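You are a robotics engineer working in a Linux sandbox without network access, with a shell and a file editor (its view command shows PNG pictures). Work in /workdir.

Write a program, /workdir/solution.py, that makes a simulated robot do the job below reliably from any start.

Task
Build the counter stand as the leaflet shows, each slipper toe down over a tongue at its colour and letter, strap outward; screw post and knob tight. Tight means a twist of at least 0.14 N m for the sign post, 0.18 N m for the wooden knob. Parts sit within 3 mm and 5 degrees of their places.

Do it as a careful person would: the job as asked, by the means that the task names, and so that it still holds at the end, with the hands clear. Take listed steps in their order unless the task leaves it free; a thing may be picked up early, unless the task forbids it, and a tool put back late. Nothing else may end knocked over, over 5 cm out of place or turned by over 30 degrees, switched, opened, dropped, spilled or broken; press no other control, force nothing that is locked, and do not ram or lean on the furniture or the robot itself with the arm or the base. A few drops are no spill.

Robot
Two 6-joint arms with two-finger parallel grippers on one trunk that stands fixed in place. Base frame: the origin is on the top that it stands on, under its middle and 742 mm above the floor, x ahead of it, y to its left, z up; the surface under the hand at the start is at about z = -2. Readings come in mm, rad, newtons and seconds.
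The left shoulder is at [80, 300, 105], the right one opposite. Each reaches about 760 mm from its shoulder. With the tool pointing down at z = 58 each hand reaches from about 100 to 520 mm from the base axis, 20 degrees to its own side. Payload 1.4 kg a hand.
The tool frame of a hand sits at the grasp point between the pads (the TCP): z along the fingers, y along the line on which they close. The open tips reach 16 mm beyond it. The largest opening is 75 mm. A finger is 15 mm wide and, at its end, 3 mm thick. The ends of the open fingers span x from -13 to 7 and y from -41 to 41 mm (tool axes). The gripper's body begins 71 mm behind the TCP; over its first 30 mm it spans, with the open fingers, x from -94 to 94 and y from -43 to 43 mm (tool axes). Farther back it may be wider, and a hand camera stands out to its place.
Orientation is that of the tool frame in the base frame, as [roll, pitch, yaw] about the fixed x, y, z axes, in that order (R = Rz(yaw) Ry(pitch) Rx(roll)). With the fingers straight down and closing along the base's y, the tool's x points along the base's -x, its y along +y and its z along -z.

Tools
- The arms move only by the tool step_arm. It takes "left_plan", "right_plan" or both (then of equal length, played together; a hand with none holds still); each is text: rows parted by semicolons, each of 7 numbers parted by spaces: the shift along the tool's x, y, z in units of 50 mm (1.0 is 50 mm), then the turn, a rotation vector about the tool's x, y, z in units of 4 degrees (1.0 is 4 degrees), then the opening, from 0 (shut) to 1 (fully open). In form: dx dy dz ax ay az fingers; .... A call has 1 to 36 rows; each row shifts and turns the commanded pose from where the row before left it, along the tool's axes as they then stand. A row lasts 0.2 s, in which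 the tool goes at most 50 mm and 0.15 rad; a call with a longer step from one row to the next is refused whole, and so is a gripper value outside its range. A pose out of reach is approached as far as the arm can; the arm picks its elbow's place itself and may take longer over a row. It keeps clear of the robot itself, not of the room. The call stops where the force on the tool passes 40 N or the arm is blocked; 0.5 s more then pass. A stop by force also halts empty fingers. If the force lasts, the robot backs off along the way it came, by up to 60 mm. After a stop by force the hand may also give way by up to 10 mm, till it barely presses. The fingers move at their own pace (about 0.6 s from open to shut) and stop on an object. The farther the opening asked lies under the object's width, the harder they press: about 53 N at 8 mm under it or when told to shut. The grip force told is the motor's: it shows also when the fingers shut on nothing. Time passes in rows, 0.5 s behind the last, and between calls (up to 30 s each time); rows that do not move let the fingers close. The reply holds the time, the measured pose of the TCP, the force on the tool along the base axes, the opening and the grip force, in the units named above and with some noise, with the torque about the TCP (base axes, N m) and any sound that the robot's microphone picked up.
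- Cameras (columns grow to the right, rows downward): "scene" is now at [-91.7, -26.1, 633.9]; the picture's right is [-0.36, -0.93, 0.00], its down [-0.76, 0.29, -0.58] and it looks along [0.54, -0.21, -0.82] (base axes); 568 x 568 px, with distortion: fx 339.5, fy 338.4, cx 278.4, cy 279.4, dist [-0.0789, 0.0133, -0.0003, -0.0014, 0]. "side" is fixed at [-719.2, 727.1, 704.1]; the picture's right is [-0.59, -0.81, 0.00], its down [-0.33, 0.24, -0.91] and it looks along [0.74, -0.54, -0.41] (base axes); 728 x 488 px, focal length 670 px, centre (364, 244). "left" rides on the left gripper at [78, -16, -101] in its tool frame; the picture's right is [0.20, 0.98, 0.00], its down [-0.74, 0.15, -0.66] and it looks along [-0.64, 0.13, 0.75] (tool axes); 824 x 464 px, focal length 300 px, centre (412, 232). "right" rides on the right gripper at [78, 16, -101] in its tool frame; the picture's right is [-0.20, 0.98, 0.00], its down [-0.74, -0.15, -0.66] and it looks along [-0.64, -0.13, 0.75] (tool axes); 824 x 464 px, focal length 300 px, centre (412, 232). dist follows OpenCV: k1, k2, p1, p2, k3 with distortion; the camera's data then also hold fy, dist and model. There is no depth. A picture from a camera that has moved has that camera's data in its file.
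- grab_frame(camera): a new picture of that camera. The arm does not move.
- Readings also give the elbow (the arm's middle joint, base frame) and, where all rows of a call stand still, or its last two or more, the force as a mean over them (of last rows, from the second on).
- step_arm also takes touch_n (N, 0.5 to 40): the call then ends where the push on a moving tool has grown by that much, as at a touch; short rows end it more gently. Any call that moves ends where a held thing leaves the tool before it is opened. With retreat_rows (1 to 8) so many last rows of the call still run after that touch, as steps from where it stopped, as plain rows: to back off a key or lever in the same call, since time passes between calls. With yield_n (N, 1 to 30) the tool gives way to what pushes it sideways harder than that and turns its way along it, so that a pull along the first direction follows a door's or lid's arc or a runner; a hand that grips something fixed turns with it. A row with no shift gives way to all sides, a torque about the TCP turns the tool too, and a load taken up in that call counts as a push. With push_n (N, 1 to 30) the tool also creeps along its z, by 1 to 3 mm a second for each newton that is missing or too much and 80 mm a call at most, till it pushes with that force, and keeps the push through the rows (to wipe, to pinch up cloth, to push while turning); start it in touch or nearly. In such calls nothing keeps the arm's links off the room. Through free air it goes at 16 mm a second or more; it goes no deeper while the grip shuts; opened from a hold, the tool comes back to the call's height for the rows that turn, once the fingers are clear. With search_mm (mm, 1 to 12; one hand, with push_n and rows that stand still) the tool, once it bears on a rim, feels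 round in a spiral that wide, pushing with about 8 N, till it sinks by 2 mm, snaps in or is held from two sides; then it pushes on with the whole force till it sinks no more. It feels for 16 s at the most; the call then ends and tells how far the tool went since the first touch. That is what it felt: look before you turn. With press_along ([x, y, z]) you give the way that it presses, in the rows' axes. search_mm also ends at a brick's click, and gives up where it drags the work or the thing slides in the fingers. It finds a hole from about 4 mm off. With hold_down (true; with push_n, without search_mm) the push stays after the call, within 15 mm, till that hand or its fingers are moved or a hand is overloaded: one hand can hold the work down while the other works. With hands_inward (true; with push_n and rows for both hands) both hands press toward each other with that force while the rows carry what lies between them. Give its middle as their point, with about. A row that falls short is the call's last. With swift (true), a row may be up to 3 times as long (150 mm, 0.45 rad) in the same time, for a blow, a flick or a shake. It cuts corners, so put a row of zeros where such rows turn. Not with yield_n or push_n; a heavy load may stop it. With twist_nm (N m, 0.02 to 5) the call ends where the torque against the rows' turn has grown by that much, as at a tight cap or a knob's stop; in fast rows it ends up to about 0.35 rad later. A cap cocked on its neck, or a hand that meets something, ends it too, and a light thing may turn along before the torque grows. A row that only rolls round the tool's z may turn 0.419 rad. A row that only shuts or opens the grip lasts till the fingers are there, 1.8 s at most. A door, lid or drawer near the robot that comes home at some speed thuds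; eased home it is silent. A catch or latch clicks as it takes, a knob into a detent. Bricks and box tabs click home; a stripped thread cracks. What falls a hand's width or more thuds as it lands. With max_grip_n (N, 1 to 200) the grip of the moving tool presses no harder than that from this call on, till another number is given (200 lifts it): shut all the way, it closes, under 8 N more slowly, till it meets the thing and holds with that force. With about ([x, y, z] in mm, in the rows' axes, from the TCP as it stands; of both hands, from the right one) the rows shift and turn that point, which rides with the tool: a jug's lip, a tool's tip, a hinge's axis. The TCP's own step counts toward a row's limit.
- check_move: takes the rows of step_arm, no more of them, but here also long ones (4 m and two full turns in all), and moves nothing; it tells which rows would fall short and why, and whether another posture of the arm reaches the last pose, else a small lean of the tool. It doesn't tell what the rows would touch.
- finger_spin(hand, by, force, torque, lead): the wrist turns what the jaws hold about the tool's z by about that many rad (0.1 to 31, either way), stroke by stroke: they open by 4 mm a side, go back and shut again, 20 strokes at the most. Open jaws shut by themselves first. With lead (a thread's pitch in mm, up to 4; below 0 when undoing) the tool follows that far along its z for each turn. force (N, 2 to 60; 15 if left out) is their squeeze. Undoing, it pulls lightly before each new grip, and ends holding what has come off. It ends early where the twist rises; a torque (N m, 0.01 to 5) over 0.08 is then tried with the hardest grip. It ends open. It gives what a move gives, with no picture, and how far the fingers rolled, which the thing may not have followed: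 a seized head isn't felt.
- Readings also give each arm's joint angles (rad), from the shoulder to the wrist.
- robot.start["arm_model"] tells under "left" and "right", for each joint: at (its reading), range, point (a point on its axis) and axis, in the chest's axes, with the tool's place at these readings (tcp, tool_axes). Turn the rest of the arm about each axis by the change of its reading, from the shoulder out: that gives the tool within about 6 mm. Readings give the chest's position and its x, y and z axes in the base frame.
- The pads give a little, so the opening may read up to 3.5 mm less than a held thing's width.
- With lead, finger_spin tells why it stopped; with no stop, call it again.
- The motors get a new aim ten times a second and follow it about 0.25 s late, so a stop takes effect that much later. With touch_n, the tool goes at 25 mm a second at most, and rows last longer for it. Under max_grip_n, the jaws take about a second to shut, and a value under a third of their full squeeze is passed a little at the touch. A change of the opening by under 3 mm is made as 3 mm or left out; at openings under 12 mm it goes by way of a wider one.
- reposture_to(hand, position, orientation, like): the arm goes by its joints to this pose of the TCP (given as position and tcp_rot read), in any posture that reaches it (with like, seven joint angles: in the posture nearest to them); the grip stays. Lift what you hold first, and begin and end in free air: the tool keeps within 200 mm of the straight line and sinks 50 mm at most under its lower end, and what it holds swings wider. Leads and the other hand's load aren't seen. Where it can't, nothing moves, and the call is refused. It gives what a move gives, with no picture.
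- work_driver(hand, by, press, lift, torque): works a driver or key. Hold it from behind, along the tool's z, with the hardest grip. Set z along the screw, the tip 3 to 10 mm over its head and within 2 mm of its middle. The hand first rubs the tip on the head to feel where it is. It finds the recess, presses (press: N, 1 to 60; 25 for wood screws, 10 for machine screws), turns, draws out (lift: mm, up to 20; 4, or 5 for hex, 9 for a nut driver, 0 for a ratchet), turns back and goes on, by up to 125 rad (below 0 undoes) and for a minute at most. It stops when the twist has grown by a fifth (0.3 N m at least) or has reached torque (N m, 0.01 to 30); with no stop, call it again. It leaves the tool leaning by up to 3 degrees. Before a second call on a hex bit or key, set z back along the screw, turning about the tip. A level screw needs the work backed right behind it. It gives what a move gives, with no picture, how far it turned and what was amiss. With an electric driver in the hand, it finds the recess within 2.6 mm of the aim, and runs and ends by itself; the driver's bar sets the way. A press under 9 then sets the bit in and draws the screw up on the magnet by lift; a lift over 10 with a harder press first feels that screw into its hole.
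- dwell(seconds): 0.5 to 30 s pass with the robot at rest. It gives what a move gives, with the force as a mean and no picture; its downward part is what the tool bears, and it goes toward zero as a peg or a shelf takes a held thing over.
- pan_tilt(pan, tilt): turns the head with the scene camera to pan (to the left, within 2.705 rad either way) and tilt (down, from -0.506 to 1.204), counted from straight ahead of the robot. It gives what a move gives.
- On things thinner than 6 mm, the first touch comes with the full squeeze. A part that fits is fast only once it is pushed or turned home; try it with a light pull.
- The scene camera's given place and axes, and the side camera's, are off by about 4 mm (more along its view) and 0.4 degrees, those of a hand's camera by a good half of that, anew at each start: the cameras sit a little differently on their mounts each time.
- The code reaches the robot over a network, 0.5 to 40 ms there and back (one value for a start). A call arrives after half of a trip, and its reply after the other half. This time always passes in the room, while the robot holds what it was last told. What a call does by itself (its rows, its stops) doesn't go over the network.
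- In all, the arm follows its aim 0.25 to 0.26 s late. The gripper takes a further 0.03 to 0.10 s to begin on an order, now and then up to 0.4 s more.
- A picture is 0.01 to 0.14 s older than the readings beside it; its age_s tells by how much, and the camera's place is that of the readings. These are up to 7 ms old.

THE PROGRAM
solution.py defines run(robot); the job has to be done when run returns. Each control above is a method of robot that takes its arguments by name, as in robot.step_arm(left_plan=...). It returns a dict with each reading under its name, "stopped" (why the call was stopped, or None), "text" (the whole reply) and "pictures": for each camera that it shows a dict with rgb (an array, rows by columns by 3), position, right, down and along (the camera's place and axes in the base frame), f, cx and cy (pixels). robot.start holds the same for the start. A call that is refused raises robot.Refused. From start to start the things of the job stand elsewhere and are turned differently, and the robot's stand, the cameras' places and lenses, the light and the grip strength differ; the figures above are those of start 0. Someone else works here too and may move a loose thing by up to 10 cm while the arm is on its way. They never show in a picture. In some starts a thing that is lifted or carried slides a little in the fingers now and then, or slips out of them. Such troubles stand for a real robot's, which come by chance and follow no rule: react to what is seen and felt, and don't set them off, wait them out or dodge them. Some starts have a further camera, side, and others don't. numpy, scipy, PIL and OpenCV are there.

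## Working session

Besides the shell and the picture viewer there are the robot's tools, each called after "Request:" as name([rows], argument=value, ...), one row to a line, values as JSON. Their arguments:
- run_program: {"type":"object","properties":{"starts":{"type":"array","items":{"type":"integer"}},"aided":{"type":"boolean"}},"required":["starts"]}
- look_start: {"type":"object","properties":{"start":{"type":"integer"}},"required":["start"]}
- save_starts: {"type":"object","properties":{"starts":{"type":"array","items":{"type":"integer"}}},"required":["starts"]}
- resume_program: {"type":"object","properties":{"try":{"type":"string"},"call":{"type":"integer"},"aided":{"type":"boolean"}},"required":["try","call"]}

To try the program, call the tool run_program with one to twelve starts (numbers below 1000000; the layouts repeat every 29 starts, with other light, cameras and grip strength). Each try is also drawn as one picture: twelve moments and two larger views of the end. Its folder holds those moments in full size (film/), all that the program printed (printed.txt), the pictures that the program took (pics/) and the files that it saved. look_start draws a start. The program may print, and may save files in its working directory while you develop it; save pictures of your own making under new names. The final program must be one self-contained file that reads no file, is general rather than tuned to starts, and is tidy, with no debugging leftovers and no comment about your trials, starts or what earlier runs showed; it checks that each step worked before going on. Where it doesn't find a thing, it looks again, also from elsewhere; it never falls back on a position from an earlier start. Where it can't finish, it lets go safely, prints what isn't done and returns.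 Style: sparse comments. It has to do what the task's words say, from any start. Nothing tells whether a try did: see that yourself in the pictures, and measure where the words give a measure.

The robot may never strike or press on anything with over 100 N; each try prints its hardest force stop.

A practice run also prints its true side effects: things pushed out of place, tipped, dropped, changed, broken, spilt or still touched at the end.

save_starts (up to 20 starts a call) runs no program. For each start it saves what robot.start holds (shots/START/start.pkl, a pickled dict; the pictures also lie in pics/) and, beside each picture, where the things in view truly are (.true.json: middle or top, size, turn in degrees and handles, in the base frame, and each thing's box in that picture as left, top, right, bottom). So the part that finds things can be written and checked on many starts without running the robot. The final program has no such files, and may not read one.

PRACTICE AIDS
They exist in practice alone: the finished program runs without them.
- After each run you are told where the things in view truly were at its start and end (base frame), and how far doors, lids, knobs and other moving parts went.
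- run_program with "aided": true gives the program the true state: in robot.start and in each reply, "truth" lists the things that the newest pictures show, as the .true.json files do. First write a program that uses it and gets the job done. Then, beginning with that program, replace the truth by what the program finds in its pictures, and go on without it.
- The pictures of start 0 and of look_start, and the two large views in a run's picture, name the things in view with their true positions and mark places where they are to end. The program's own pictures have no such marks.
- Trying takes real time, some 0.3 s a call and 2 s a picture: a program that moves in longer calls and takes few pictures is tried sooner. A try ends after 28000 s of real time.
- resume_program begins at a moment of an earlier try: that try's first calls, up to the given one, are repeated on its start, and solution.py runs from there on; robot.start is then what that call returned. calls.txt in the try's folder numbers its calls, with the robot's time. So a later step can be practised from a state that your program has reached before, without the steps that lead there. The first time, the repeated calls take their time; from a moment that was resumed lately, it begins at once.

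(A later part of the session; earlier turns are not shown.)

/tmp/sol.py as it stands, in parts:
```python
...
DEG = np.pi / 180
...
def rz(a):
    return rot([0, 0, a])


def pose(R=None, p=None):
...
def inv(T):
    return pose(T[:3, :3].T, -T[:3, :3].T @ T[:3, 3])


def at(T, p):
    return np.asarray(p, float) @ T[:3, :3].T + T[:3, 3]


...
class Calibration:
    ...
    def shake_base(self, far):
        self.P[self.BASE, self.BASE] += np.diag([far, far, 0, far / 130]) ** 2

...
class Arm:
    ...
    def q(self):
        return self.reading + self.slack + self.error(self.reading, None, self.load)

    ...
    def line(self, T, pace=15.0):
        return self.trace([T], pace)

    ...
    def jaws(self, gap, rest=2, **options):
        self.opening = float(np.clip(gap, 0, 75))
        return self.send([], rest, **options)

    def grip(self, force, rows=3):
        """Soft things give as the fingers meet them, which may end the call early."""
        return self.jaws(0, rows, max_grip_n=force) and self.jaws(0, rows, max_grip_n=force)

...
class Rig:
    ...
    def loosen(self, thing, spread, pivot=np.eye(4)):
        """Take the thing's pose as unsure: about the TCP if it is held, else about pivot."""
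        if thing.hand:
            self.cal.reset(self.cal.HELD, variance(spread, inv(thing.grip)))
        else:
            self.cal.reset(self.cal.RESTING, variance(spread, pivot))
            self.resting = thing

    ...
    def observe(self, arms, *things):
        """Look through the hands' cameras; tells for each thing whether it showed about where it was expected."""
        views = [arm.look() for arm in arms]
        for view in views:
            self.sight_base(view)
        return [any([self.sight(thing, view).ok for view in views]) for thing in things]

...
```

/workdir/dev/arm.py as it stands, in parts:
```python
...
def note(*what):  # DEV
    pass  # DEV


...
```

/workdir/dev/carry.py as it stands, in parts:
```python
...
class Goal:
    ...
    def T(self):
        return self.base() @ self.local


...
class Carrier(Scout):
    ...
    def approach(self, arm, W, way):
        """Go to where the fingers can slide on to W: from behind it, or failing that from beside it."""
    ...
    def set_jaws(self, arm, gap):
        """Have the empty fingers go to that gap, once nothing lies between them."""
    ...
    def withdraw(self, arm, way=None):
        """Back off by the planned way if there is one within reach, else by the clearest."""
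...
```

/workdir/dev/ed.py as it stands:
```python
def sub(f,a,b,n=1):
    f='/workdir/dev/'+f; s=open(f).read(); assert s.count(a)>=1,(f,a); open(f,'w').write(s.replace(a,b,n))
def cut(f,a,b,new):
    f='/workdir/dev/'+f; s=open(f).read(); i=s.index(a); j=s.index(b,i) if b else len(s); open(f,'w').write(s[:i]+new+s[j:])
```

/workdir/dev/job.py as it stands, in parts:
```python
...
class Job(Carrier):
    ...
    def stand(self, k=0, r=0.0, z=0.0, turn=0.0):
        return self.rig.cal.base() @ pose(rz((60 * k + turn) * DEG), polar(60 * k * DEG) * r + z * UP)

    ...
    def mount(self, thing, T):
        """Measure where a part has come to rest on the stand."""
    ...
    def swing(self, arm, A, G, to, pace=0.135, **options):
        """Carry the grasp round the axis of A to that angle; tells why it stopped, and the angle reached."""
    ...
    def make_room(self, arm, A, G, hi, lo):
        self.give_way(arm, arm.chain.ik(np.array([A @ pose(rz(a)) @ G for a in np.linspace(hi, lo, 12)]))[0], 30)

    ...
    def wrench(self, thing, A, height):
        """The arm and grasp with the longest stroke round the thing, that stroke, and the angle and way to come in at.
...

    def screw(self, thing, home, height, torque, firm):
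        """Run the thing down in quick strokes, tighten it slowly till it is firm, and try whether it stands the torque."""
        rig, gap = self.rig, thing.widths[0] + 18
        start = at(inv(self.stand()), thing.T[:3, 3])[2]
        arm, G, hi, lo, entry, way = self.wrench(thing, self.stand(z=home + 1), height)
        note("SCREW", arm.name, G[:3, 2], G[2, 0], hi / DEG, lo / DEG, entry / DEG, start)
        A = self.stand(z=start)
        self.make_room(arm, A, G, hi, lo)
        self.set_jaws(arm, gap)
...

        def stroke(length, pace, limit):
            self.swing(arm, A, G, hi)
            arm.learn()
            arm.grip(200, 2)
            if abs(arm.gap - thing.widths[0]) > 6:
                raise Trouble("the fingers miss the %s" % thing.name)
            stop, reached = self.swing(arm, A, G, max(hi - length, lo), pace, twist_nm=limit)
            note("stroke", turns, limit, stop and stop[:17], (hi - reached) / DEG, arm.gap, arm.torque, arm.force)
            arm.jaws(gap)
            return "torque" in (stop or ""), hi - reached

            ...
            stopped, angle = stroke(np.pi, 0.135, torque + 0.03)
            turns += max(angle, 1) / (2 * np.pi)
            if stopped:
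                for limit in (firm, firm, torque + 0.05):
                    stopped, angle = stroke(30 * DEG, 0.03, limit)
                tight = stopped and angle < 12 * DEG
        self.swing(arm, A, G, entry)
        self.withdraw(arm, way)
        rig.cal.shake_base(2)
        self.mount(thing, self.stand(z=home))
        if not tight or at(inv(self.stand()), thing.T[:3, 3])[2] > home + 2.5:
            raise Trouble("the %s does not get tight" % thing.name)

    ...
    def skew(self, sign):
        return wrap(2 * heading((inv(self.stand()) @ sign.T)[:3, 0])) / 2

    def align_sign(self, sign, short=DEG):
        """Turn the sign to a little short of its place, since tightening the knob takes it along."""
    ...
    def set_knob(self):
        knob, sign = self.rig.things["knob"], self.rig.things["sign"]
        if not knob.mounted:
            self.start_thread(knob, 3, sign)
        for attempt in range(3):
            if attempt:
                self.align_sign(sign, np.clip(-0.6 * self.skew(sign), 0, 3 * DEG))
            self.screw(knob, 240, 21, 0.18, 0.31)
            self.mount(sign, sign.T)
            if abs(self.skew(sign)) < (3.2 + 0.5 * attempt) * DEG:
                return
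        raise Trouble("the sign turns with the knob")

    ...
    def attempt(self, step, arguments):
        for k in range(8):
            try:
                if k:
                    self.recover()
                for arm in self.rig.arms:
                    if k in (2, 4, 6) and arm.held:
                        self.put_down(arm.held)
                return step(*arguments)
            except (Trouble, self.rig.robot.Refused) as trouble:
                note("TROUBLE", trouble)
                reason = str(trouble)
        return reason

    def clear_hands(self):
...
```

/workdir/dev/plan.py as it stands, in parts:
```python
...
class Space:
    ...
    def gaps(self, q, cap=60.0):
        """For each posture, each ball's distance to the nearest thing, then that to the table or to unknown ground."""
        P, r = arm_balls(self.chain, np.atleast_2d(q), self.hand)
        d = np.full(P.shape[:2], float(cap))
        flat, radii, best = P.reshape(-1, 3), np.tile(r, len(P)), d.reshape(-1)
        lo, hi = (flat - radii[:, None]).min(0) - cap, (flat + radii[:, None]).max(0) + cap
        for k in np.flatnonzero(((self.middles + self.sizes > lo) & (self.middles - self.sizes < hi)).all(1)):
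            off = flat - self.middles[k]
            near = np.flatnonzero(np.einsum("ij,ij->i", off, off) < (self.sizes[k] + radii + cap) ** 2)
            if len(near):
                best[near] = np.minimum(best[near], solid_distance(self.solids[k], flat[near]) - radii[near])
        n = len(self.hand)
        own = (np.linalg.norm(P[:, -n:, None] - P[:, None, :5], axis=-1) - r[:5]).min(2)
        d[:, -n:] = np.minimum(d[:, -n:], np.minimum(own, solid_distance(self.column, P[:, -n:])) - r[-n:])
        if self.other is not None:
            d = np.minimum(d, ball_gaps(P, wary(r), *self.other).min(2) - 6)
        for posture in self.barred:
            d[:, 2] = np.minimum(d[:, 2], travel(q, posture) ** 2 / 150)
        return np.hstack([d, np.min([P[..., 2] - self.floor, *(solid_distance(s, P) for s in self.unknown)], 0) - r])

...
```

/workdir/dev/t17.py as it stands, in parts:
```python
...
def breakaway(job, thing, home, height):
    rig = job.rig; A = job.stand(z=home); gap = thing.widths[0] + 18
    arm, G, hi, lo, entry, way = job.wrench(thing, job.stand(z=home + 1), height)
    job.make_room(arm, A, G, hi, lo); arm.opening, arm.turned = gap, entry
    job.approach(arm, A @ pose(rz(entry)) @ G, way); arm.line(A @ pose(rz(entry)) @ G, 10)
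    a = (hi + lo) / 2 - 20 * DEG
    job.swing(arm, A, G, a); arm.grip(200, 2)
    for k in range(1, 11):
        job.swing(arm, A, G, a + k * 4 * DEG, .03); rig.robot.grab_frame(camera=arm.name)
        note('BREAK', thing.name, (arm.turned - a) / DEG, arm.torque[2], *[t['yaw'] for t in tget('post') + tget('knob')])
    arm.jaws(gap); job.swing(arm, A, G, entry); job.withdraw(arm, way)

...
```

```bash
cd /workdir/dev; cat carry.py
```

```text
# Taking a part, passing it from hand to hand where the grip does not suit its place, and watching it.

STEADY, LOOSE = (0.6, 0.2, 0.6, 0.4, 1.5, 0.4), (2, 1, 2, 1.5, 3, 1.5)


class Goal:
    """A pose on the stand, reached straight down from rise above it, with room for a clockwise twist there."""

    def __init__(self, base, T, rise, cost, twist):
        self.base, self.local, self.rise, self.cost, self.twist = base, inv(base()) @ T, rise, cost, twist

    @property
    def T(self):
        return self.base() @ self.local


def offset(thing, T):
    return at(inv(T), thing.place[:3, 3])


def opening(width):
    return min(width + (12 if width < 10 else 16), 75)


def backed(W, way, far):
    """Tool poses drawn back along the fingers (way 0), straight up (1), or between the two."""
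    d = way * UP - (1 - way) * W[..., :3, 2]
    out = W.copy()
    out[..., :3, 3] += far * d / (np.linalg.norm(d, axis=-1, keepdims=True) + 1e-9)
    return out


def price(arm, thing, W, widths, rise, lenient=0):
    """Cost of each tool pose for taking or leaving the thing there, and the best way to back off."""
    best, ways = np.full(len(W), np.inf), np.zeros(len(W))
    for way in (0, 0.5, 1):
        q, room = arm.chain.ik(np.stack([W, backed(W, 1, rise / 2), backed(W, 1, rise), backed(W, way, 36)], 1))
        room, clear = room.min(1) + 0.012 * min(lenient, 2), np.zeros(len(W))
        across = np.abs(((backed(W, way, 1) - W)[:, :3, 3] * W[:, :3, 1]).sum(1))
        todo = (room > 0.01) & np.isinf(best) & (across < 0.25) & (way == 0 or thing.name != "post")
        for width in np.unique(widths[todo]):
            i = np.flatnonzero(todo & (widths == width))
            space = arm.space(hand_balls(min(width + 10, 75), 7), [thing.name], True)
            gaps = space.gaps(q[i].reshape(-1, 6), 25).reshape(len(i), 4, 2, -1)
            gaps[:, :, 1, -2 * len(FINGER_BALLS):] = 8 + 8 * (gaps[:, :, 1, -2 * len(FINGER_BALLS):] - 8)
            clear[i] = gaps.min((1, 2, 3)) + lenient
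        ok = todo & (clear > 8)
        best[ok] = 0.12 / (room[ok] + 0.03) + 5 / (clear[ok] - 5.5) + 0.3 * way + 2 * np.maximum(q[ok, 0, 1] - 0.7, 0)
        ways[ok] = way
    return best, ways


class Carrier(Scout):
    HANDOVER = 3.0

    def goal(self, T, rise, cost=0.0, twist=0.0):
        return Goal(self.rig.cal.base, T, rise, cost, twist)

    def place_costs(self, arm, thing, G, widths, goals, lenient=0):
        W = np.concatenate([goal.T @ G for goal in goals])
        rise, widths = np.repeat([goal.rise for goal in goals], len(G))[:, None], np.tile(widths, len(goals))
        cost, ways = price(arm, thing, W, widths, rise, lenient)
        for share, forfeit in ((0.5, np.inf), (1, 3), (1.5, 1), (2, 0.5)) if goals[0].twist else ():
            ok = np.isfinite(cost)
            W = np.concatenate([goal.T @ pose(rz(-goal.twist * share)) @ G for goal in goals])
            cost[ok] += np.where(np.isinf(price(arm, thing, W[ok], widths[ok], 0, lenient)[0]), forfeit, 0)
        return cost.reshape(len(goals), -1) + [[goal.cost] for goal in goals], ways.reshape(len(goals), -1)

    def sharing(self, thing, G, width):
        """Cost of each of the thing's grasps for a second hand, while one holds it by G."""
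        if not hasattr(thing, "hands"):
            hands = [np.vstack([hand_balls(opening(w)), PALM_BALLS - [0, 0, 40, 0]]) for w in thing.widths]
            thing.hands = np.array([at(g, h[:, :3]) for g, h in zip(thing.grasps, hands)]), hands[0][:, 3]
        first = hand_balls(opening(width))
        facing = thing.grasps[:, :3, 2] @ G[:3, 2]
        cost, i = np.full(len(facing), np.inf), np.flatnonzero((facing < 0.5) & (thing.costs < MAKESHIFT))
        clear = ball_gaps(thing.hands[0][i], thing.hands[1], at(G, first[:, :3]), first[:, 3]).min((1, 2), initial=40)
        cost[i] = np.where(clear > 9, 8 / np.maximum(clear - 5, 1) + np.maximum(facing[i], 0) * 3, np.inf)
        return cost + self.HANDOVER

    def values(self, thing, goals, depth):
        """For each arm and grasp, the cost of getting the thing to a goal with at most depth handovers."""
        some, like = thing.kinds
        values = [self.place_costs(arm, thing, thing.grasps[some], thing.widths[some], goals)[0].min(0)[like] + thing.costs
                  for arm in self.rig.arms]
        if depth and not hasattr(type(thing), "pairs"):
            type(thing).pairs = np.array([self.sharing(thing, G, w) for G, w in zip(thing.grasps, thing.widths)])
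        for _ in range(depth):
            values = [np.minimum(values[k], (thing.pairs + values[1 - k]).min(1) + thing.costs) for k in (0, 1)]
        return values

    def bring(self, thing, goals):
        """Get the thing into a hand that can set it at one of the goals; gives that goal and the way to back off."""
        for _ in range(12):
            if not thing.hand:
                self.take(thing, goals)
                continue
            cost, ways = self.place_costs(thing.hand, thing, inv(thing.grip)[None], np.array([thing.width]), goals)
            k = int(cost.argmin())
            note("bring", thing.name, thing.hand.name, cost.min())
            if cost.min() < 6 or not self.hand_over(thing, goals, cost.min()):
                if np.isfinite(cost.min()):
                    return goals[k], ways[k, 0]
                self.put_down(thing, goals)
        raise Trouble("no way to bring the %s to its place" % thing.name)

    def holds(self, thing):
        """The tool's poses for the thing's grasps; on a fallen thing they are shallower where the table is in the way."""
        W = thing.T @ thing.grasps
        if thing.fallen:
            W = np.array([above(T, width, self.level(thing, T[:3, 3]), UP, 8) for T, width in zip(W, thing.widths)])
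        return W

    def rise(self, thing):
        """How far a thing has to go straight up; one that has fallen on the stand must first get free of it."""
        if not self.by_stand(thing, 20):
            return thing.lift
        heights = np.arange(thing.lift, 125 - 15 * thing.cramped, 6)
        free = self.room(thing, np.array([shifted(thing.T, z * UP) for z in heights])) > 3
        return heights[np.argmax(np.r_[free[:-1], True])]

    def pick_costs(self, thing, goals):
        """Cost of the whole way to a goal for each arm and first grasp, and the ways to approach."""
        W = self.holds(thing)
        costs, ways = zip(*(price(arm, thing, W, thing.widths, self.rise(thing), thing.cramped) for arm in self.rig.arms))
        for depth in (0, 2):
            total = np.array(costs) + np.minimum(self.values(thing, goals, depth), MAKESHIFT + thing.costs) + thing.misses
            if total.min() < 7:
                break
        return total, np.array(ways)

    def take(self, thing, goals):
        rig, rack = self.rig, self.rig.things["rack"]
        holder = rack if thing in rack.seats else thing
        self.glance(holder)
        self.make_sure(holder)
        total, ways = self.pick_costs(thing, goals)
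        k, g = np.unravel_index(total.argmin(), total.shape)
        height, rise = np.ptp(at(thing.T, thing.points)[:, 2]), self.rise(thing)
        draggable = thing.pad and height < 80 and thing.drags < 3 + thing.cramped
        if draggable and total[k, g] > MAKESHIFT and self.drag(thing, goals):
            return
        if thing.cramped < 6 and (np.isinf(total[k, g]) or thing.misses[k, g] > thing.cramped + 1):
            thing.cramped += 2
            return
        if np.isinf(total[k, g]):
            holder.rough = True
            raise Trouble("neither hand can take the %s" % thing.name)
        arm, G, width, way = rig.arms[k], thing.grasps[g], thing.widths[g], ways[k, g]
        note("TAKE", thing.name, arm.name, "grasp", g, G[:3, 3], G[:3, 2], width, "cost", total[k, g], way, rise)
        self.set_jaws(arm, opening(width))
        planned = self.holds(thing)[g]
        thing.misses[k] += 0.7 * thing.like(G)
        try:
            self.approach(arm, planned, way)
        except Blocked:
            return self.get_clear(arm)
        if self.glance(holder):
            thing.misses = 0 * thing.misses
            return
        view = arm.look()
        rig.sight_base(view)
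        rig.loosen(thing, [4, 4, 1.5, 2, 2, 5] if thing.fallen else thing.spread, thing.level_axes(thing.T))
        fit = rig.sight(thing, view, 0.7 if thing.misses[k, g] < 1 else 0.35)
        if not fit.ok and fit.shown > 30:
            holder.rough = True
            return
        W = self.holds(thing)[g]
        cost = price(arm, thing, W[None], np.array([width]), rise, thing.cramped + 2)[0][0]
        if apart(W, planned)[0] > 12 or np.isinf(cost):
            return
        squaring, width = thing.gripped(G, width)
        if self.close_on(arm, shifted(W, -3 * (height < 8) * UP), way, width, thing):
            if thing.soft:
                arm.grip(9, 5)
            self.attach(thing, arm, width, thing.T @ squaring)
            thing.source, thing.misses, thing.cramped = thing.T, 0 * thing.misses, 0
            if holder is rack:
                return self.draw_out(thing, rack, way)
            arm.line(shifted(arm.T, rise * thing.rising()), 9)
            if total[k, g] > MAKESHIFT:
                self.put_down(thing, goals)

    def draw_out(self, tongue, rack, way):
        """A tongue that binds takes the rack along; leant toward the rack's middle it comes free."""
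        arm, start, seats = tongue.hand, tongue.hand.T, rack.seats
        before, foot = arm.look(), pose(rack.T[:3, :3], tongue.T[:3, 3])
        rack.fill({other: seat for other, seat in seats.items() if other is not tongue})
        for lean, early in ((1.2, 8), (3.5, 1), (5.5, 1)):
            leant = foot @ pose(rx(lean * DEG * np.sign(seats[tongue][1, 3]))) @ inv(foot) @ start
            arm.trace([shifted(leant, z * UP) for z in (early, tongue.lift)], 7)
            if not self.came_along(tongue, foot, before, arm.look()):
                return
            arm.line(start, 5)
        self.release(tongue, way)
        rack.fill(seats)
        rack.rough = True
        raise Trouble("the %s sticks in the rack" % tongue.name)

    def came_along(self, tongue, foot, before, after):
        """Whether the rack's top round the tongue has kept its place in the hand's picture rather than on the table."""
        P = at(foot, np.mgrid[-34:35:2, -70:71:2, 17:18].reshape(3, -1).T)
        for view in (before, after):
            view.hide(at(inv(after.T) @ tongue.place, tongue.points), 6)
        uv, likeness = before.project(P), []
        for now in (uv, after.project(P)):
            shown = before.shows(uv) & after.shows(now)
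            if shown.sum() < 200:
                return False
            shades = [sample(view.map("light"), where[None, shown])[0] for view, where in ((before, uv), (after, now))]
            likeness.append(np.corrcoef(shades)[0, 1])
        note("ALONG", *likeness, shown.sum())
        return likeness[0] > max(likeness[1] + 0.2, 0.7)

    def approach(self, arm, W, way):
        """Go to where the fingers can slide on to W: from behind it, or failing that from beside it."""
        q, room = arm.chain.ik(np.array([backed(W, way, far) for far in (60, 48, 36, 18, 0)]))
        self.give_way(arm, q, 50)
        try:
            self.travel(arm, q[np.argmax(np.where(room > 0, arm.space().clearance(q, 14), -99)[:3])], q[3:])
        except Blocked:
            poses = [backed(W, way, far) @ pose(p=[x, 0, 0]) for far in (45, 30) for x in (-25, 25, -38, 38)]
            beside, room = arm.chain.ik(np.array(poses))
            clear = np.where(room > 0, arm.space().clearance(beside, 14), 0)
            if clear.max() < 5:
                raise
            self.travel(arm, beside[clear.argmax()], q[3:])

    def travel(self, arm, q, onward=()):
        self.give_way(arm, q, 25)
        if not arm.space().path(arm.q, q, 20, 25):
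            self.give_way(arm, q, np.inf)
        arm.goto(q, onward)

    def get_clear(self, arm):
        for _ in range(2):
            if arm.space().clearance(arm.q)[0] < 4:
                if not arm.held:
                    arm.jaws(max(arm.opening, arm.gap + 10))
                self.withdraw(arm)

    def set_jaws(self, arm, gap):
        """Have the empty fingers go to that gap, once nothing lies between them."""
        for _ in range(2):
            if gap < arm.gap and min(arm.space(hand_balls(g)).clearance(arm.q)[0] for g in np.linspace(gap, arm.gap, 4)) < 2:
                self.withdraw(arm)
        arm.opening = gap
        if not gap:
            arm.grip(20)

    def close_on(self, arm, W, way, width, thing):
        start, wide = arm.T, arm.opening
        stop = arm.trace([backed(W, way, 30), backed(W, way, 1.5)], 10)
        miss = at(inv(W), arm.T[:3, 3])
        if not stop and (abs(miss[1]) > 1 or np.linalg.norm(miss) > 2):
            stop = np.linalg.norm(miss) > 13 or arm.line(W, 2)
        if not stop:
            arm.grip(thing.squeeze, 2 if thing.squeeze > 20 else 9)
        note("closed", arm.gap, width, arm.squeeze, miss, untwist(inv(W) @ arm.T) * [1, 1, 1, 57, 57, 57])
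        if not stop and max(width - thing.give, 0.3 * width) < arm.gap < width + 5:
            return True
        arm.jaws(wide)
        arm.line(start)
        arm.learn()
        return False

    def attach(self, thing, arm, width, T):
        thing.hand, thing.width, thing.grip, arm.held = arm, width, inv(arm.T) @ T, thing
        thing.squash(inv(thing.grip), min(arm.gap / width, 1))

    def check_held(self, thing, spread=LOOSE, beside=None):
        rig = self.rig
        thing.squash(inv(thing.grip), min(thing.hand.gap / thing.width, 1))
        views = [thing.hand.look(), thing.hand.other.look()]
        for view in views:
            rig.sight_base(view)
            if beside:
                rig.sight(beside, view)
        rig.loosen(thing, spread)
        fits = {view: rig.sight(thing, view) for view in views}
        seen = any(fit.ok for fit in fits.values())
        if thing.hand.gap < 0.3 * thing.width and not seen:
            thing.hand.lose()
        views = [view for view in views if fits[view].ok or not self.blends(view, thing)]
        # A rod that has slid along itself shows it only at its ends.
        need = 0.9 if isinstance(thing, Post) and spread is LOOSE else 0
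        if (seen or len(views) < 2) and all(fits[v].ok and fits[v].share > need or fits[v].shown < 30 for v in views):
            return
        if self.seek_in_hand(thing, views[::-1]):
            rig.loosen(thing, LOOSE)
            seen = any([rig.sight(thing, view).ok for view in views[::-1]])
        if not seen:
            raise Trouble("the %s is not in the hand as expected" % thing.name)

    def blends(self, view, thing):
        """Whether something of the thing's own colour lies behind it; that line of sight is avoided from then on."""
        C, (own, near) = at(inv(view.T) @ thing.place, thing.points), np.zeros((2, view.h, view.w), np.uint8)
        view.hide(C, 1, own)
        view.hide(C, int(20 * view.f[0] / max(C[:, 2].mean(), 60)), near)
        evidence = self.evidence(view, thing)[near > 0]
        if (evidence > 0).sum() <= 0.8 * own.sum() + 0.2 * np.count_nonzero(evidence):
            return False
        self.shun(view.arm, thing)
        note("BLENDS", view.arm.name, *self.rig.backdrops[-1])
        return True

    def shun(self, arm, thing):
        self.rig.backdrops.append((thing.colour, unit(at(thing.place, thing.middle) - arm.camera()[:3, 3])))

    def seek_in_hand(self, thing, views):
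        """Find how far the thing has swung and slid between the pads; tells whether its outline bears that out."""
        clues, tool = [(view, self.evidence(view, thing)) for view in views], thing.hand.T

        def slid(x):
            return tool @ pose(ry(x[2] * DEG), [x[0], 0, x[1]]) @ thing.grip

        def value(x):
            return joint_agreement(thing, slid(x), clues) - np.abs(x).sum() / 1000

        def refined(x):
            share, T = self.fit_all(thing, views, slid(x), LOOSE, tool)
            return share - np.abs(x).sum() / 700, T

        X = np.array(list(product(range(-24, 25, 12), range(-24, 25, 12), range(-90, 91, 6))))
        values, found = np.array([value(x) for x in X]), [refined((0, 0, 0))]
        for _ in range(12):
            x = X[values.argmax()]
            values -= 0.08 * (np.abs(X - x).max(1) <= 12) + (X == x).all(1)
            found.append(refined(max((x + d for d in product((-4, 0, 4), (-4, 0, 4), (-2, 2))), key=value)))
        merit, T = max(found, key=lambda option: option[0])
        note("SLID", thing.name, untwist(inv(tool) @ T @ inv(thing.grip)) * [1, 1, 1, 57, 57, 57], merit, found[0][0])
        if merit > 0.35:
            thing.grip = inv(tool) @ T
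        return merit > 0.35

    def release(self, thing, way, gap=None):
        arm = thing.hand
        arm.let_go()
        arm.jaws(gap or min(thing.width + 10, 75))
        self.withdraw(arm, way)

    def withdraw(self, arm, way=None):
        """Back off by the planned way if there is one within reach, else by the clearest."""
        start, shares = arm.T, (0.15, 0.3, 0.6, 1, 1)
        anywhere = [shifted(start, 45 * unit(d)) for d in (-start[:3, 2], UP, *self.rig.rng.normal(size=(200, 3)))]
        for poses in [anywhere] if way is None else [[backed(start, way, far) for far in (36, 48, 60)], anywhere]:
            q, room = arm.chain.ik(np.array([[blend(start, T, s) for s in shares] for T in poses]))
            clear = arm.space().clearance(q.reshape(-1, 6), 12).reshape(room.shape).sum(1)
            clear += arm.space(hand_balls(0)).clearance(q[:, -1], 4) / 2
            if room.min(1).max() > -0.02:
                return arm.line(poses[np.argmax(np.where(room.min(1) > -0.02, clear, -np.inf))], 12)

    def put_down(self, thing, goals=None):
        """Lay what a hand holds on a free spot from which it can be brought to the goals; the knob may go on the rack."""
        rig, arm, rack, n = self.rig, thing.hand, self.rig.things["rack"], 8000 if thing.swings else 3000
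        rests = rig.rng.integers(int(isinstance(thing, Post)), len(thing.rests), n)
        T = np.tile(np.eye(4), (n, 1, 1))
        T[:, :3, :3] = spin(2, rig.rng.uniform(0, 2 * np.pi, n))
        T[:, :3, 3] = rig.rng.uniform([140, -560, rig.floor + 1], [520, 560, rig.floor + 1], (n, 3))
        raised = (np.arange(n) < 600) & (rests == 0) & isinstance(thing, Knob) & (not rack.seats)
        T[raised, :3, 3] = at(rack.T, np.outer(rig.rng.integers(-2, 3, raised.sum()), [0, 40, 0]) + 23 * UP)
        T = T @ np.array([pose(p=at(rest, thing.middle) * [-1, -1, 0]) @ rest for rest in thing.rests])[rests]
        T[:, :3, :3] = T[:, :3, :3] @ spin(2, rig.rng.uniform(0, 2 * np.pi, n) * bool(thing.swings))
        room = np.where(raised, 11, self.room(thing, T))
        cost, ways = price(arm, thing, T @ inv(thing.grip), np.full(n, thing.width), 30, 2)
        cost += np.where(room > 10, 40 / np.maximum(room, 1), np.inf) + 4 * (rests > 0)
        order, kinds = np.argsort(cost + rig.rng.uniform(0, 2, n))[:np.isfinite(cost).sum()], rests - raised
        spots = np.array([k for kind in np.unique(kinds) for k in order[kinds[order] == kind][:30]], int)
        if not len(spots):
            raise Trouble("no room to put the %s down" % thing.name)
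        values = self.values(thing, goals, 2) if goals else ()
        for k in spots if goals else ():
            cost[k] += self.prospect(thing, T[k], values)
        k = spots[cost[spots].argmin()]
        note("PUT DOWN", thing.name, T[k, :3, 3], rests[k], cost[k])
        self.travel(arm, arm.chain.ik(shifted(T[k], 30 * UP) @ inv(thing.grip))[0])
        arm.line(shifted(T[k], -2 * UP) @ inv(thing.grip), 5)
        self.release(thing, ways[k])
        thing.T[2, 3] = T[k, 2, 3] - 1
        thing.rough, thing.fallen = not raised[k], rests[k] > 0 or isinstance(thing, Tongue)

    def drag(self, thing, goals):
        """Draw a flat thing that no hand can take to a better spot with the tips of the shut fingers; it trails behind them."""
        rig, n, best = self.rig, 3000, (np.inf,)
        ways = rig.rng.uniform(-120, 120, (n, 3)) * [1, 1, 0]
        top = at(thing.T, thing.pad) + 100 * UP
        top[2] -= min(ray_entry(solid, top, -UP[None], 0)[0] for solid in thing.solids(thing.T))
        askew = wrap(heading(top - at(thing.T, thing.middle)) - np.arctan2(ways[:, 1], ways[:, 0]))
        T = np.tile(np.eye(4), (3, n, 1, 1))
        for S, share in zip(T, (0.4, 0.7, 1)):
            S[:, :3, :3] = spin(2, 2 * np.arctan(np.tan(askew / 2) * np.exp(-share * np.linalg.norm(ways, axis=1) / 130)) - askew)
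            S[:, :3, 3] = top + share * ways
        T = T @ shifted(thing.T, -top)
        room, values, hand = self.room(thing, T).min(0), self.values(thing, goals, 2), hand_balls(0)
        W = np.tile(np.eye(4), (5, n, 1, 1))
        W[..., :3, :3] = R = Rot.from_euler("ZYZ", rig.rng.uniform([0, 115, 0], [360, 180, 360], (n, 3)) * DEG).as_matrix()
        tip = hand[(R[:, 2] @ hand[:, :3].T - hand[:, 3]).argmin(1)]
        for S, (share, rise) in zip(W, ((0, 30), (0, 0), (0.5, 0), (1, 0), (1, 30))):
            S[:, :3, 3] = top + share * ways + (rise + tip[:, 3:]) * UP - np.einsum("nij,nj->ni", R, tip[:, :3])
        for arm in (arm for arm in rig.arms if not arm.held):
            (q, reach), space = arm.chain.ik(W), arm.space(hand_balls(0, 12), [thing.name], True)
            for k in np.flatnonzero((reach.min(0) > 0.05) & (tip[:, 2] > 5) & (room > min(15, self.room(thing, thing.T))))[:150]:
                clear = space.clearance(q[:, k], 30).min()
                if clear > 10:
                    cost = self.prospect(thing, T[2, k], values) + 40 / (clear - 5) + 60 / (max(room[k], 0) + 5)
                    cost += abs(np.linalg.norm(ways[k]) - 80) / 15
                    best = min(best, (cost + np.linalg.norm(T[2, k, :3, 3] - arm.chain.foot) / 50, k, arm))
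        if np.isinf(best[0]):
            return False
        _, k, arm = best
        note("DRAG", thing.name, arm.name, best[0], ways[k], W[0, k, :3, 2], thing.T[:3, 3], T[2, k, :3, 3], heading(thing.T[:3, 1]), heading(T[2, k, :3, 1]))
        self.set_jaws(arm, 0)
        self.approach(arm, W[1, k], 1)
        arm.trace([W[0, k], W[1, k]], 8)
        arm.trace([W[1, k], W[3, k], W[3, k], W[4, k]], 6, np.outer([3, 3, 0, 0], -UP) + np.outer([0, 2.5, 0, 0], unit(ways[k])))
        thing.T, thing.rough, thing.fallen, thing.drags = T[2, k], True, True, thing.drags + 1
        return True

    def room(self, thing, T):
        """How far the thing at these poses is from all others, and from the end of what is known to be table."""
        P = thing.cloud[:, :3] @ np.swapaxes(T[..., :3, :3], -1, -2) + T[..., None, :3, 3]
        solids = self.rig.arms[0].space(ignore=[thing.name]).solids
        inside = 30 - (P[..., :2] @ self.rig.table[:, :2].T + self.rig.table[:, 2]).max((-1, -2))
        return np.min([inside] + [(solid_distance(s, P) - thing.cloud[:, 3]).min(-1) for s in solids], 0)

    def prospect(self, thing, T, values):
        """Cost of taking the thing from T once the stand is full."""
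        self.rig.fixed["slippers"] = [drum(self.rig.cal.base(), 114, 0, 166)]
        costs = [(price(arm, thing, T @ thing.grasps, thing.widths, thing.lift)[0] + v).min()
                 for arm, v in zip(self.rig.arms, values)]
        del self.rig.fixed["slippers"]
        return min(50, *costs)

    def meetings(self, thing, G):
        """Postures in which the hand that has the thing offers it so that the other can take it by G, best first."""
        giver, taker, rng, n = thing.hand, thing.hand.other, self.rig.rng, 12000
        T = np.tile(np.eye(4), (n, 1, 1))
        T[:, :3, :3] = Rot.random(n, rng).as_matrix()
        T[:, :3, 3] = rng.uniform([170, -130, 110], [480, 130, 380], (n, 3)) - T[:, :3, :3] @ thing.middle
        back = pose(p=[0, 0, -55])
        (qa, ra), (qb, rb) = (arm.chain.ik(np.stack([T @ g, T @ g @ back], 1))
                              for arm, g in ((giver, inv(thing.grip)), (taker, G)))
        room = np.minimum(ra.min(1), rb.min(1))
        cost = 0.25 / np.maximum(room, 0.01) + travel(qa[:, 0], giver.q) / 900 + T[:, 2, 3] / 300
        found = []
        spaces = [giver.space(alone=True), taker.space(hand_balls(75), alone=True)]
        for i in [i for i in np.argsort(cost)[:120] if room[i] > 0.08]:
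            if min(space.clearance(q[i], 31).min() for space, q in zip(spaces, (qa, qb))) > 30:
                both = [arm_balls(arm.chain, q[i, 0], PALM_BALLS[:2]) for arm, q in ((giver, qa), (taker, qb))]
                if ball_gaps(both[0][0], wary(both[0][1]), both[1][0], wary(both[1][1])).min() > 25:
                    found.append((cost[i], qa[i, 0]))
                    break
        return found

    def hand_over(self, thing, goals, limit):
        rig, giver, taker = self.rig, thing.hand, thing.hand.other
        k = rig.arms.index(taker)
        total = self.sharing(thing, inv(thing.grip), thing.width) + self.values(thing, goals, 1)[k] + thing.misses[k]
        best = (limit + 1, None, None)
        for g in np.argsort(total)[:40]:
            if total[g] + 1.5 < best[0]:
                options = [(total[g] + cost, g, q) for cost, q in self.meetings(thing, thing.grasps[g])]
                best = min([best, *options], key=lambda option: option[0])
        _, g, q = best
        if g is None:
            return False
        G, width = thing.grasps[g], thing.widths[g]
        note("PASS", thing.name, "to", taker.name, g, G[:3, 3], G[:3, 2], width, total[g], best[0])
        self.give_way(giver, q, 40)
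        self.travel(giver, q)
        self.set_jaws(taker, opening(width + 4))
        try:
            taker.goto(taker.chain.ik(backed(thing.place @ G, 0, 55))[0])
        except Blocked:
            thing.misses[k] += 1.5 * thing.like(G)
            return True
        self.check_held(thing)
        T = thing.place
        if np.isinf(self.sharing(thing, inv(thing.grip), thing.width - 8)[g]) or taker.chain.ik(T @ G)[1] < 0:
            return True
        if thing.soft:
            giver.grip(thing.squeeze)
        if self.close_on(taker, T @ G, 0, width, thing):
            giver.held = None
            if thing.soft:
                for arm, force in ((taker, 14), (giver, 3), (giver, 1)):
                    arm.grip(force)
                giver.jaws(thing.width + 2)
            giver.jaws(opening(thing.width))
            if thing.soft:
                taker.grip(8)
            self.attach(thing, taker, width, T)
            giver.line(backed(giver.T, 0, 55), 14)
            self.check_held(thing)
        return True

    def watch(self, arm, points, names, postures):
        """Bring the idle hand's camera to where it sees the points from another side than the working hand's does."""
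        rig, watcher, middle = self.rig, arm.other, np.mean(points, 0)
        own, (P, r) = unit(middle - arm.camera()[:3, 3]), arm.balls(np.array(postures))
        avoid = P, r + 25
        q, C = (a[:900] for a in watcher.viewpoints(points, 140, 480, 0, 70, count=20000))
        room = watcher.space()
        room.other = avoid
        q, C = np.vstack([watcher.q, q]), np.vstack([[watcher.camera()], C])
        free = np.concatenate([room.clearance(some, 27) > 26 for some in np.array_split(q, len(q) // 60 + 1)])
        stay, free[0] = free[0] and watcher.frames(points), True
        q, eyes = q[free], C[free, :3, 3]
        far = np.linalg.norm(middle - eyes, axis=1)
        rays = (middle - eyes) / far[:, None]
        cost = far / 150 + 2.5 * (rays @ own) ** 2 + travel(q, watcher.q) / 1500
        cost += 3 * np.maximum(0.4 - np.abs(rays @ arm.T[:3, 1]), 0)
        cost += sum(3 * ramp(rays @ ray, 0.7, 0.95) for colour, ray in rig.backdrops if colour == arm.held.colour)
        cost[0] += -0.8 if stay else 99
        body = arm_balls(arm.chain, arm.q, hand_balls(arm.gap))
        order = np.argsort(cost)[:150]
        q, cost = q[order], cost[order]
        for weight, colour in ((4, None), (2, arm.held.colour)):
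            cost += [weight * (1 - rig.visible(eye, points, body, names, colour).mean()) for eye in eyes[order]]
        note("watch", len(free), free.sum(), cost.min())
        if not (stay and order[cost.argmin()] == 0) and not watcher.take_best(q[order != 0], cost[order != 0], 24):
            watcher.park(postures)
```

```bash
cd /workdir/dev; mkdir -p bak059; cp geo.py kin.py plan.py vis.py models.py parts.py see.py arm.py scout.py carry.py job.py bak059/
cat > e.py <<'EOF'
from ed import *
sub('plan.py', '''        n = len(self.hand)
        own =''', '''        d[:, :2] = np.minimum(d[:, :2] * [3, 2], cap)  # The shoulder hardly strays, and so needs less margin.
        n = len(self.hand)
        own =''')
sub('carry.py', '''        cost += 3 * np.maximum(0.4 - np.abs(rays @ arm.T[:3, 1]), 0)
''', '''        cost += 3 * np.maximum(0.4 - np.abs(rays @ arm.T[:3, 1]), 0) + 3 * np.maximum(q[:, 1] - 0.65, 0)
''')
cut('job.py', '    def screw(self, thing, home', '        def stroke(length', '''    def engage(self, thing, home, height):
        """Bring the open fingers of the best placed hand round a thing that is to be turned."""
        start = at(inv(self.stand()), thing.T[:3, 3])[2]
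        arm, G, hi, lo, entry, way = self.wrench(thing, self.stand(z=home + 1), height)
        note("SCREW", arm.name, G[:3, 2], G[2, 0], hi / DEG, lo / DEG, entry / DEG, start)
        self.make_room(arm, self.stand(z=start), G, hi, lo)
        self.set_jaws(arm, thing.widths[0] + 18)
        arm.turned = entry
        self.approach(arm, self.stand(z=start) @ pose(rz(entry)) @ G, way)
        self.rig.loosen(thing, *thing.play)
        self.rig.observe([arm], thing)
        arm.line(self.stand(z=start) @ pose(rz(entry)) @ G, 10)
        return arm, G, hi, lo, entry, way, start

    def slacken(self, thing, home, height):
        arm, G, hi, lo, entry, way, start = self.engage(thing, home, height)
        A, gap = self.stand(z=start), arm.opening
        self.swing(arm, A, G, lo)
        arm.grip(200, 2)
        self.swing(arm, A, G, min(lo + 50 * DEG, hi), 0.06)
        arm.jaws(gap)
        self.swing(arm, A, G, entry)
        self.withdraw(arm, way)
        self.rig.cal.shake_base(2)

    def screw(self, thing, home, height, torque, firm):
        """Run the thing down in quick strokes, tighten it slowly till it is firm, and try whether it stands the torque."""
        arm, G, hi, lo, entry, way, start = self.engage(thing, home, height)
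        gap = arm.opening

''')
sub('job.py', '''        rig.cal.shake_base(2)
        self.mount(thing, self.stand(z=home))''', '''        self.rig.cal.shake_base(2)
        self.mount(thing, self.stand(z=home))''')
sub('job.py', '''            if attempt:
                self.align_sign(sign, np.clip(-0.6 * self.skew(sign), 0, 3 * DEG))
''', '''            if attempt:
                short = np.clip(-0.6 * self.skew(sign), 0, 3 * DEG)
                self.slacken(knob, 240, 21)
                self.mount(sign, sign.T)
                self.align_sign(sign, short)
''')
sub('job.py', '''                note("TROUBLE", trouble)
                reason = str(trouble)
''', '''                note("TROUBLE", trouble)
                reason = str(trouble)
                print("Setback:", reason)
''')
EOF
python3 e.py; grep -n "opening" arm.py; python3 final.py /tmp/sol.py; cat t15.py; cat build.sh; sh lg.sh 059_start237 | tail -70
```

```text
127:        self.slack, self.held, self.cast, self.opening, self.barred = np.zeros(6), None, None, 75.0, []
181:        hand = hand_balls(max(self.gap, self.opening))
196:        rows = [np.r_[untwist(inv(a) @ b) / [50, 50, 50, 4 * DEG, 4 * DEG, 4 * DEG], self.opening / 75]
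366:        self.opening = float(np.clip(gap, 0, 75))
unused local squash {'G', 'share'}
unused local gripped {'G'}
unused local through {'aim'}
unused attrs set()
unused consts {'BORDER_REPLICATE', 'INTER_NEAREST', 'MORPH_TOPHAT', 'TCP', 'COLOR_RGB2HSV', 'INTER_LINEAR'}
3003 lines; longest 130 ; over 130: 0
def run(robot):
    rig = restore(robot) if '_CP' in globals() else Rig(robot)
    job = Job(rig); done = getattr(rig, 'done', 0); th = rig.things
    job.tongues, job.slippers = ({k: th[n] for k, n in d.items()} for d in getattr(rig, 'jobstate', ({}, {})))
    for i, (name, step, a) in enumerate(job.steps()):
        if i < done: continue
        rig.tag, rig.done, rig.jobstate = name, i, [{k: t.name for k, t in d.items()} for d in (job.tongues, job.slippers)]
        checkpoint(rig, '%s cpu %d' % (name, time.process_time()))
        reason = job.attempt(step, a)
        if i > 5 and i != 7: true(rig, name.split()[1] if i > 13 or i == 6 else name.split()[3])
        if reason: print('STOP', name, reason); break
    job.clear_hands(); note('END'); true(rig)
cd /workdir/dev; for f in geo kin plan vis models parts see arm scout carry job; do [ -f $f.py ] && { cat $f.py; echo; echo; }; done > ../solution.py; cat devtools.py ttrue.py "$@" >> ../solution.py; echo "run = safe(run)" >> ../solution.py; python3 -m py_compile ../solution.py
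1475.3 PUT DOWN knob [296.4 257.4 2.8] 2 6.42
1511.0 TAKE knob left grasp 231 [0.0 4.8 23.3] [-0.00 -0.97 -0.26] 32 cost 1.51 0.00 16.00
1521.1 closed 30.70 32 57.50 [-0.2 -0.4 -1.6] [-0.8 -0.6 -1.4 0.2 0.0 -0.1]
1540.6 feel 1 4
1552.4 seat 0 [-1.6 1.4 -2.7] [-0.4 -1.6 2.2]
1552.4 seated? [-1.1 0.2 -2.7]
1557.9 swung
1559.8 thread -108.00 -0.73 0.85 [-8.4 -1.5 -5.7]
1568.9 SCREW left [-0.97 0.00 -0.26] -0.97 -132.00 -258.00 -179.25 247.50
1585.9 stroke 0.00 0.21 None 125.93 29.70 [0.07 -0.14 0.04] [-7.2 -2.7 -3.2]
1601.6 stroke 0.35 0.21 None 126.03 29.50 [0.06 -0.24 0.06] [-7.3 -1.5 -4.9]
1607.6 DESYNC left [2.9 -24.0 34.4 -30.8 -10.1 9.0] 4.99 0.01
1616.8 stroke 0.70 0.21 None 126.02 29.40 [0.15 -0.09 0.07] [-10.3 -3.5 -1.4]
1633.1 stroke 1.05 0.21 None 126.02 29.50 [0.06 -0.12 0.04] [-7.1 -2.5 -0.4]
1640.0 DESYNC left [2.3 -24.2 33.5 -29.4 -10.4 10.9] 4.43 0.01
1649.6 stroke 1.40 0.21 None 125.89 29.50 [0.03 -0.10 0.10] [-6.7 -2.6 -4.7]
1665.6 stroke 1.75 0.21 None 125.92 29.30 [0.04 -0.14 0.13] [-6.8 -2.6 0.5]
1672.1 DESYNC left [5.0 -28.8 43.7 -39.8 -12.7 13.1] 4.43 0.00
1681.6 stroke 2.10 0.21 None 125.90 29.30 [-0.04 -0.09 0.04] [-7.3 -2.2 -3.4]
1697.3 stroke 2.45 0.21 None 126.00 29.30 [0.02 -0.15 0.06] [-5.3 -2.0 0.1]
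1703.3 DESYNC left [4.3 -27.0 39.8 -32.3 -11.2 12.1] 4.46 0.01
1711.0 stroke 2.80 0.21 None 125.78 29.40 [0.07 -0.12 0.07] [-6.7 -2.3 -3.7]
1725.5 stroke 3.15 0.21 None 126.03 29.30 [-0.05 -0.16 0.08] [-7.9 -2.3 -4.8]
1740.7 stroke 3.50 0.21 None 126.12 29.30 [0.03 -0.08 0.08] [-6.8 -2.7 -1.8]
1756.1 stroke 3.85 0.21 None 125.86 29.40 [0.09 -0.31 0.04] [-8.7 -1.9 -4.0]
1762.1 DESYNC left [4.5 -20.7 33.4 -35.0 -8.6 16.1] 4.57 0.01
1771.8 stroke 4.20 0.21 None 125.90 29.50 [0.07 -0.11 0.07] [-6.5 -3.4 -2.6]
1778.2 DESYNC left [4.5 -24.7 35.1 -29.5 -11.2 14.1] 4.17 0.01
1788.3 stroke 4.55 0.21 None 126.28 29.50 [0.07 -0.14 0.05] [-6.4 -2.5 -0.3]
1794.8 DESYNC left [3.8 -22.3 32.8 -28.2 -10.5 11.2] 4.57 0.01
1805.5 stroke 4.90 0.21 None 125.80 29.50 [0.04 -0.17 0.09] [-4.7 -2.3 -3.1]
1822.0 stroke 5.25 0.21 None 125.75 29.30 [0.05 -0.04 0.01] [-5.3 -2.2 -1.5]
1832.8 left stopped in row 9 the torque grew by the amount asked
1832.8 stroke 5.60 0.21 stopped in row 9  43.88 29.30 [0.08 -0.02 -0.02] [-2.2 1.3 -1.0]
1839.8 left stopped in row 5 the torque grew by the amount asked
1839.8 stroke 5.76 0.31 stopped in row 5  1.92 29.30 [0.10 -0.11 0.00] [-3.7 5.6 -2.6]
1845.7 left stopped in row 4 the torque grew by the amount asked
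1845.7 stroke 5.76 0.31 stopped in row 4  0.48 29.40 [0.05 -0.11 -0.04] [-3.5 6.0 -4.7]
1850.3 left stopped in row 3 the torque grew by the amount asked
1850.3 stroke 5.76 0.23 stopped in row 3  0.38 29.30 [0.09 -0.19 -0.03] [-5.1 7.7 -5.6]
1856.7 MOUNTED knob [1.2 -0.8 0.4 -0.0 0.0 -0.1]
1856.7 MOUNTED sign [0.2 0.4 0.0 -0.1 -0.0 -3.3]
1856.7 sign off -6.02 0.00
1865.6 closed 19.30 20 57.90 [-0.0 0.5 -3.1] [0.3 0.3 -1.1 -0.1 0.1 -0.1]
1871.6 MOUNTED sign [-0.10 0.47 0.07 -0.24 -0.07 -0.12]
1871.6 sign off -0.32 0.27
1871.6 SCREW left [-0.97 0.00 -0.26] -0.97 -132.00 -258.00 -179.25 240.40
1882.2 left stopped in row 4 the torque grew by the amount asked
1882.2 stroke 0.00 0.21 stopped in row 4  2.60 29.30 [-0.06 -0.08 -0.19] [-5.4 8.1 -5.1]
1889.5 left stopped in row 6 the torque grew by the amount asked
1889.5 stroke 0.16 0.31 stopped in row 6  3.77 29.40 [0.13 -0.08 -0.02] [-3.3 3.8 -3.7]
1894.9 left stopped in row 3 the torque grew by the amount asked
1894.9 stroke 0.16 0.31 stopped in row 3  0.28 29.50 [-0.03 0.12 0.01] [0.50 0.10 -0.20]
1899.5 left stopped in row 3 the torque grew by the amount asked
1899.5 stroke 0.16 0.23 stopped in row 3  0.25 29.40 [-0.01 -0.16 -0.06] [-3.5 6.1 -0.9]
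1905.8 MOUNTED knob [-0.03 0.13 0.34 -0.01 0.01 -0.02]
1905.8 MOUNTED sign [0.1 -0.3 -0.1 0.2 0.1 -5.6]
1905.8 CHECKPOINT 959 setting the slippers straight cpu 134
1954.2 RETAKE left 0.00 18.40 -8.22
1954.2 MOUNTED purple slipper 1 [-1.8 -0.8 -0.6 -0.3 1.7 -0.7]
1962.0 closed 13.90 18.40 7.30 [0.9 -0.1 -2.0] [-2.8 0.7 4.0 -0.4 -0.4 0.1]
1970.6 MOUNTED purple slipper 1 [-0.1 0.2 1.2 -0.8 0.2 1.8]
1975.5 RETAKE left 0.00 54.00 -9.67
1975.5 MOUNTED teal slipper 2 [0.5 0.7 -0.3 -0.0 -1.3 0.3]
1981.8 closed 51.90 54.00 8.70 [0.8 -0.0 -1.3] [0.54 0.28 -0.13 0.16 0.05 0.07]
1989.7 MOUNTED teal slipper 2 [3.0 0.4 2.5 -1.4 -1.3 2.3]
2013.4 CHECKPOINT 1024 a last look at the sign cpu 147
2018.5 MOUNTED sign [-0.15 0.14 -0.28 0.11 0.03 -0.02]
2018.5 SIGN AT END -3.72
2029.7 END
```

```bash
cd /workdir/dev; cat > e.py <<'EOF'
from ed import *
sub('job.py', "A, gap = self.stand(z=start), arm.opening", "A, gap = self.stand(z=start), thing.widths[0] + 18")
sub('job.py', "        gap = arm.opening\n", "        gap = thing.widths[0] + 18\n")
EOF
python3 e.py; python3 mkcp.py 059_start237 959; sed "s/done = getattr(rig, 'done', 0)/done = getattr(rig, 'done', 0) - 1/" t15.py > t25.py; sh build.sh cp.py t25.py; sed -n 355,400p arm.py
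```

```text
            wound = start + lead - way * (2.8 * lag + 2 * self.PLAY)
            first = start + lead - way * 0.5 * lag
            self.send([wound, wound, *(first + (goal + lead - first) * s for s in (0, 0.4, 0.7, 0.9, 1))])
            miss = at(self.T, point) - at(T, point)
            note("   settle", way, (goal - self.q) * 1000, (self.aim - self.reading) * 1000, miss)
            if np.linalg.norm(miss * [1, 1, 0.5]) < within:
                break
            lead = lead + (goal - self.q) * (1 if k == 0 else 0.6)
        return lead - plain

    def jaws(self, gap, rest=2, **options):
        self.opening = float(np.clip(gap, 0, 75))
        return self.send([], rest, **options)

    def grip(self, force, rows=3):
        """Soft things give as the fingers meet them, which may end the call early."""
        return self.jaws(0, rows, max_grip_n=force) and self.jaws(0, rows, max_grip_n=force)

    def look(self):
        pic = self.rig.robot.grab_frame(camera=self.name)["pictures"][self.name]
        view = View(pic, self.cast)
        for hull in hand_hulls(self.chain.side, self.gap):
            view.hide(at(inv(self.mount()), hull))
        view.T, view.arm = self.camera(), self
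        view.balls = arm_balls(self.other.chain, self.other.q, hand_balls(self.other.gap))
        self.rig.record(view, pic, self)  # DEV
        return view

    def fit_mount(self):
        view = self.look()
        view.hidden[:], view.T = False, np.eye(4)
        fit = Fit(finger_outline(self.chain.side, self.gap), view, inv(self.mount()), variance([3, 3, 3, 0.3, 0.3, 0.3]), 16)
        note(self.name, "mount", fit.share, fit.x)
        return fit.share > 0.6 and self.rig.cal.update(lambda x: inv(self.mount(x)), fit.T, fit)

    def viewpoints(self, points, near, far, low=40, high=90, toward=None, count=6000):
        """Postures from which all the points show in the hand's picture."""
        rng, middle = self.rig.rng, np.mean(points, 0)
        turn = rng.uniform(-np.pi, np.pi, count) if toward is None else toward[0] + toward[1] * rng.uniform(-1, 1, count)
        R = spin(2, turn) @ spin(1, (90 + rng.uniform(low, high, count)) * DEG) @ spin(2, rng.uniform(-np.pi, np.pi, count))
        C = np.tile(np.eye(4), (count, 1, 1))
        C[:, :3, 3] = middle - R[:, :, 2] * rng.uniform(near, far, (count, 1))
        C[:, :3, :3] = R @ spin(1, rng.uniform(-0.5, 0.5, count)) @ spin(0, rng.uniform(-0.5, -0.1, count))
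        q, room = self.chain.ik(C @ inv(self.mount()))
        q, C = q[room > 0.05], C[room > 0.05]
        ok = self.frames(points, C)
```

Request:
resume_program(try="059_start237", call=959)

```text
start 237: the program ran to its end; ended at 2367 s after 276 calls; force stops 0; side effects: none; picture: runs/060_start237/film.png
truly, at the start (base frame, mm): stand base middle [519.0, 129.0, 11.0], turned -4.0 degrees; small orange right-foot slipper middle [320.0, -96.0, 15.0], turned -31.0 degrees; small orange left-foot slipper middle [503.0, 521.0, 15.0], turned 179.0 degrees; small purple right-foot slipper middle [265.0, 555.0, 15.0], turned -100.0 degrees; small purple left-foot slipper middle [517.0, -215.0, 15.0], turned -145.0 degrees; small teal right-foot slipper middle [93.0, -139.0, 15.0], turned 95.0 degrees; small teal left-foot slipper middle [408.0, 570.0, 15.0], turned -10.0 degrees; wooden tongue middle [195.0, 422.0, 58.0], turned -107.0 degrees; wooden tongue middle [228.0, 412.0, 58.0], turned -107.0 degrees; wooden tongue middle [266.0, 400.0, 58.0], turned -107.0 degrees; wooden tongue middle [310.0, 386.0, 58.0], turned -107.0 degrees; wooden tongue middle [348.0, 374.0, 58.0], turned -107.0 degrees; wooden tongue middle [381.0, 364.0, 58.0], turned -107.0 degrees; stand sign middle [284.0, 48.0, 16.0], turned 166.0 degrees; sign post middle [496.0, -67.0, 131.0], turned -87.0 degrees; wooden knob middle [128.0, 112.0, 5.0], turned 62.0 degrees
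truly, at the end (base frame, mm): stand base middle [519.0, 129.0, 11.0], turned -4.0 degrees; small orange right-foot slipper middle [464.0, 52.0, 97.0], turned 146.0 degrees; small orange left-foot slipper middle [560.0, 43.0, 97.0], turned -154.0 degrees; small purple right-foot slipper middle [613.0, 113.0, 97.0], turned -95.0 degrees; small purple left-foot slipper middle [574.0, 207.0, 98.0], turned -34.0 degrees; small teal right-foot slipper middle [478.0, 214.0, 97.0], turned 25.0 degrees; small teal left-foot slipper middle [425.0, 139.0, 98.0], turned 86.0 degrees; wooden tongue middle [556.0, 53.0, 59.0], turned -154.0 degrees; wooden tongue middle [482.0, 205.0, 59.0], turned -154.0 degrees; wooden tongue middle [604.0, 119.0, 60.0], turned -94.0 degrees; wooden tongue middle [567.0, 199.0, 59.0], turned 146.0 degrees; wooden tongue middle [435.0, 135.0, 59.0], turned -94.0 degrees; wooden tongue middle [472.0, 59.0, 59.0], turned 146.0 degrees; stand sign middle [520.0, 130.0, 234.0], turned -8.0 degrees; sign post middle [519.0, 129.0, 145.0], turned -1.0 degrees; wooden knob middle [519.0, 129.0, 273.0], turned 15.0 degrees
The slipper at purple R still leans.
```

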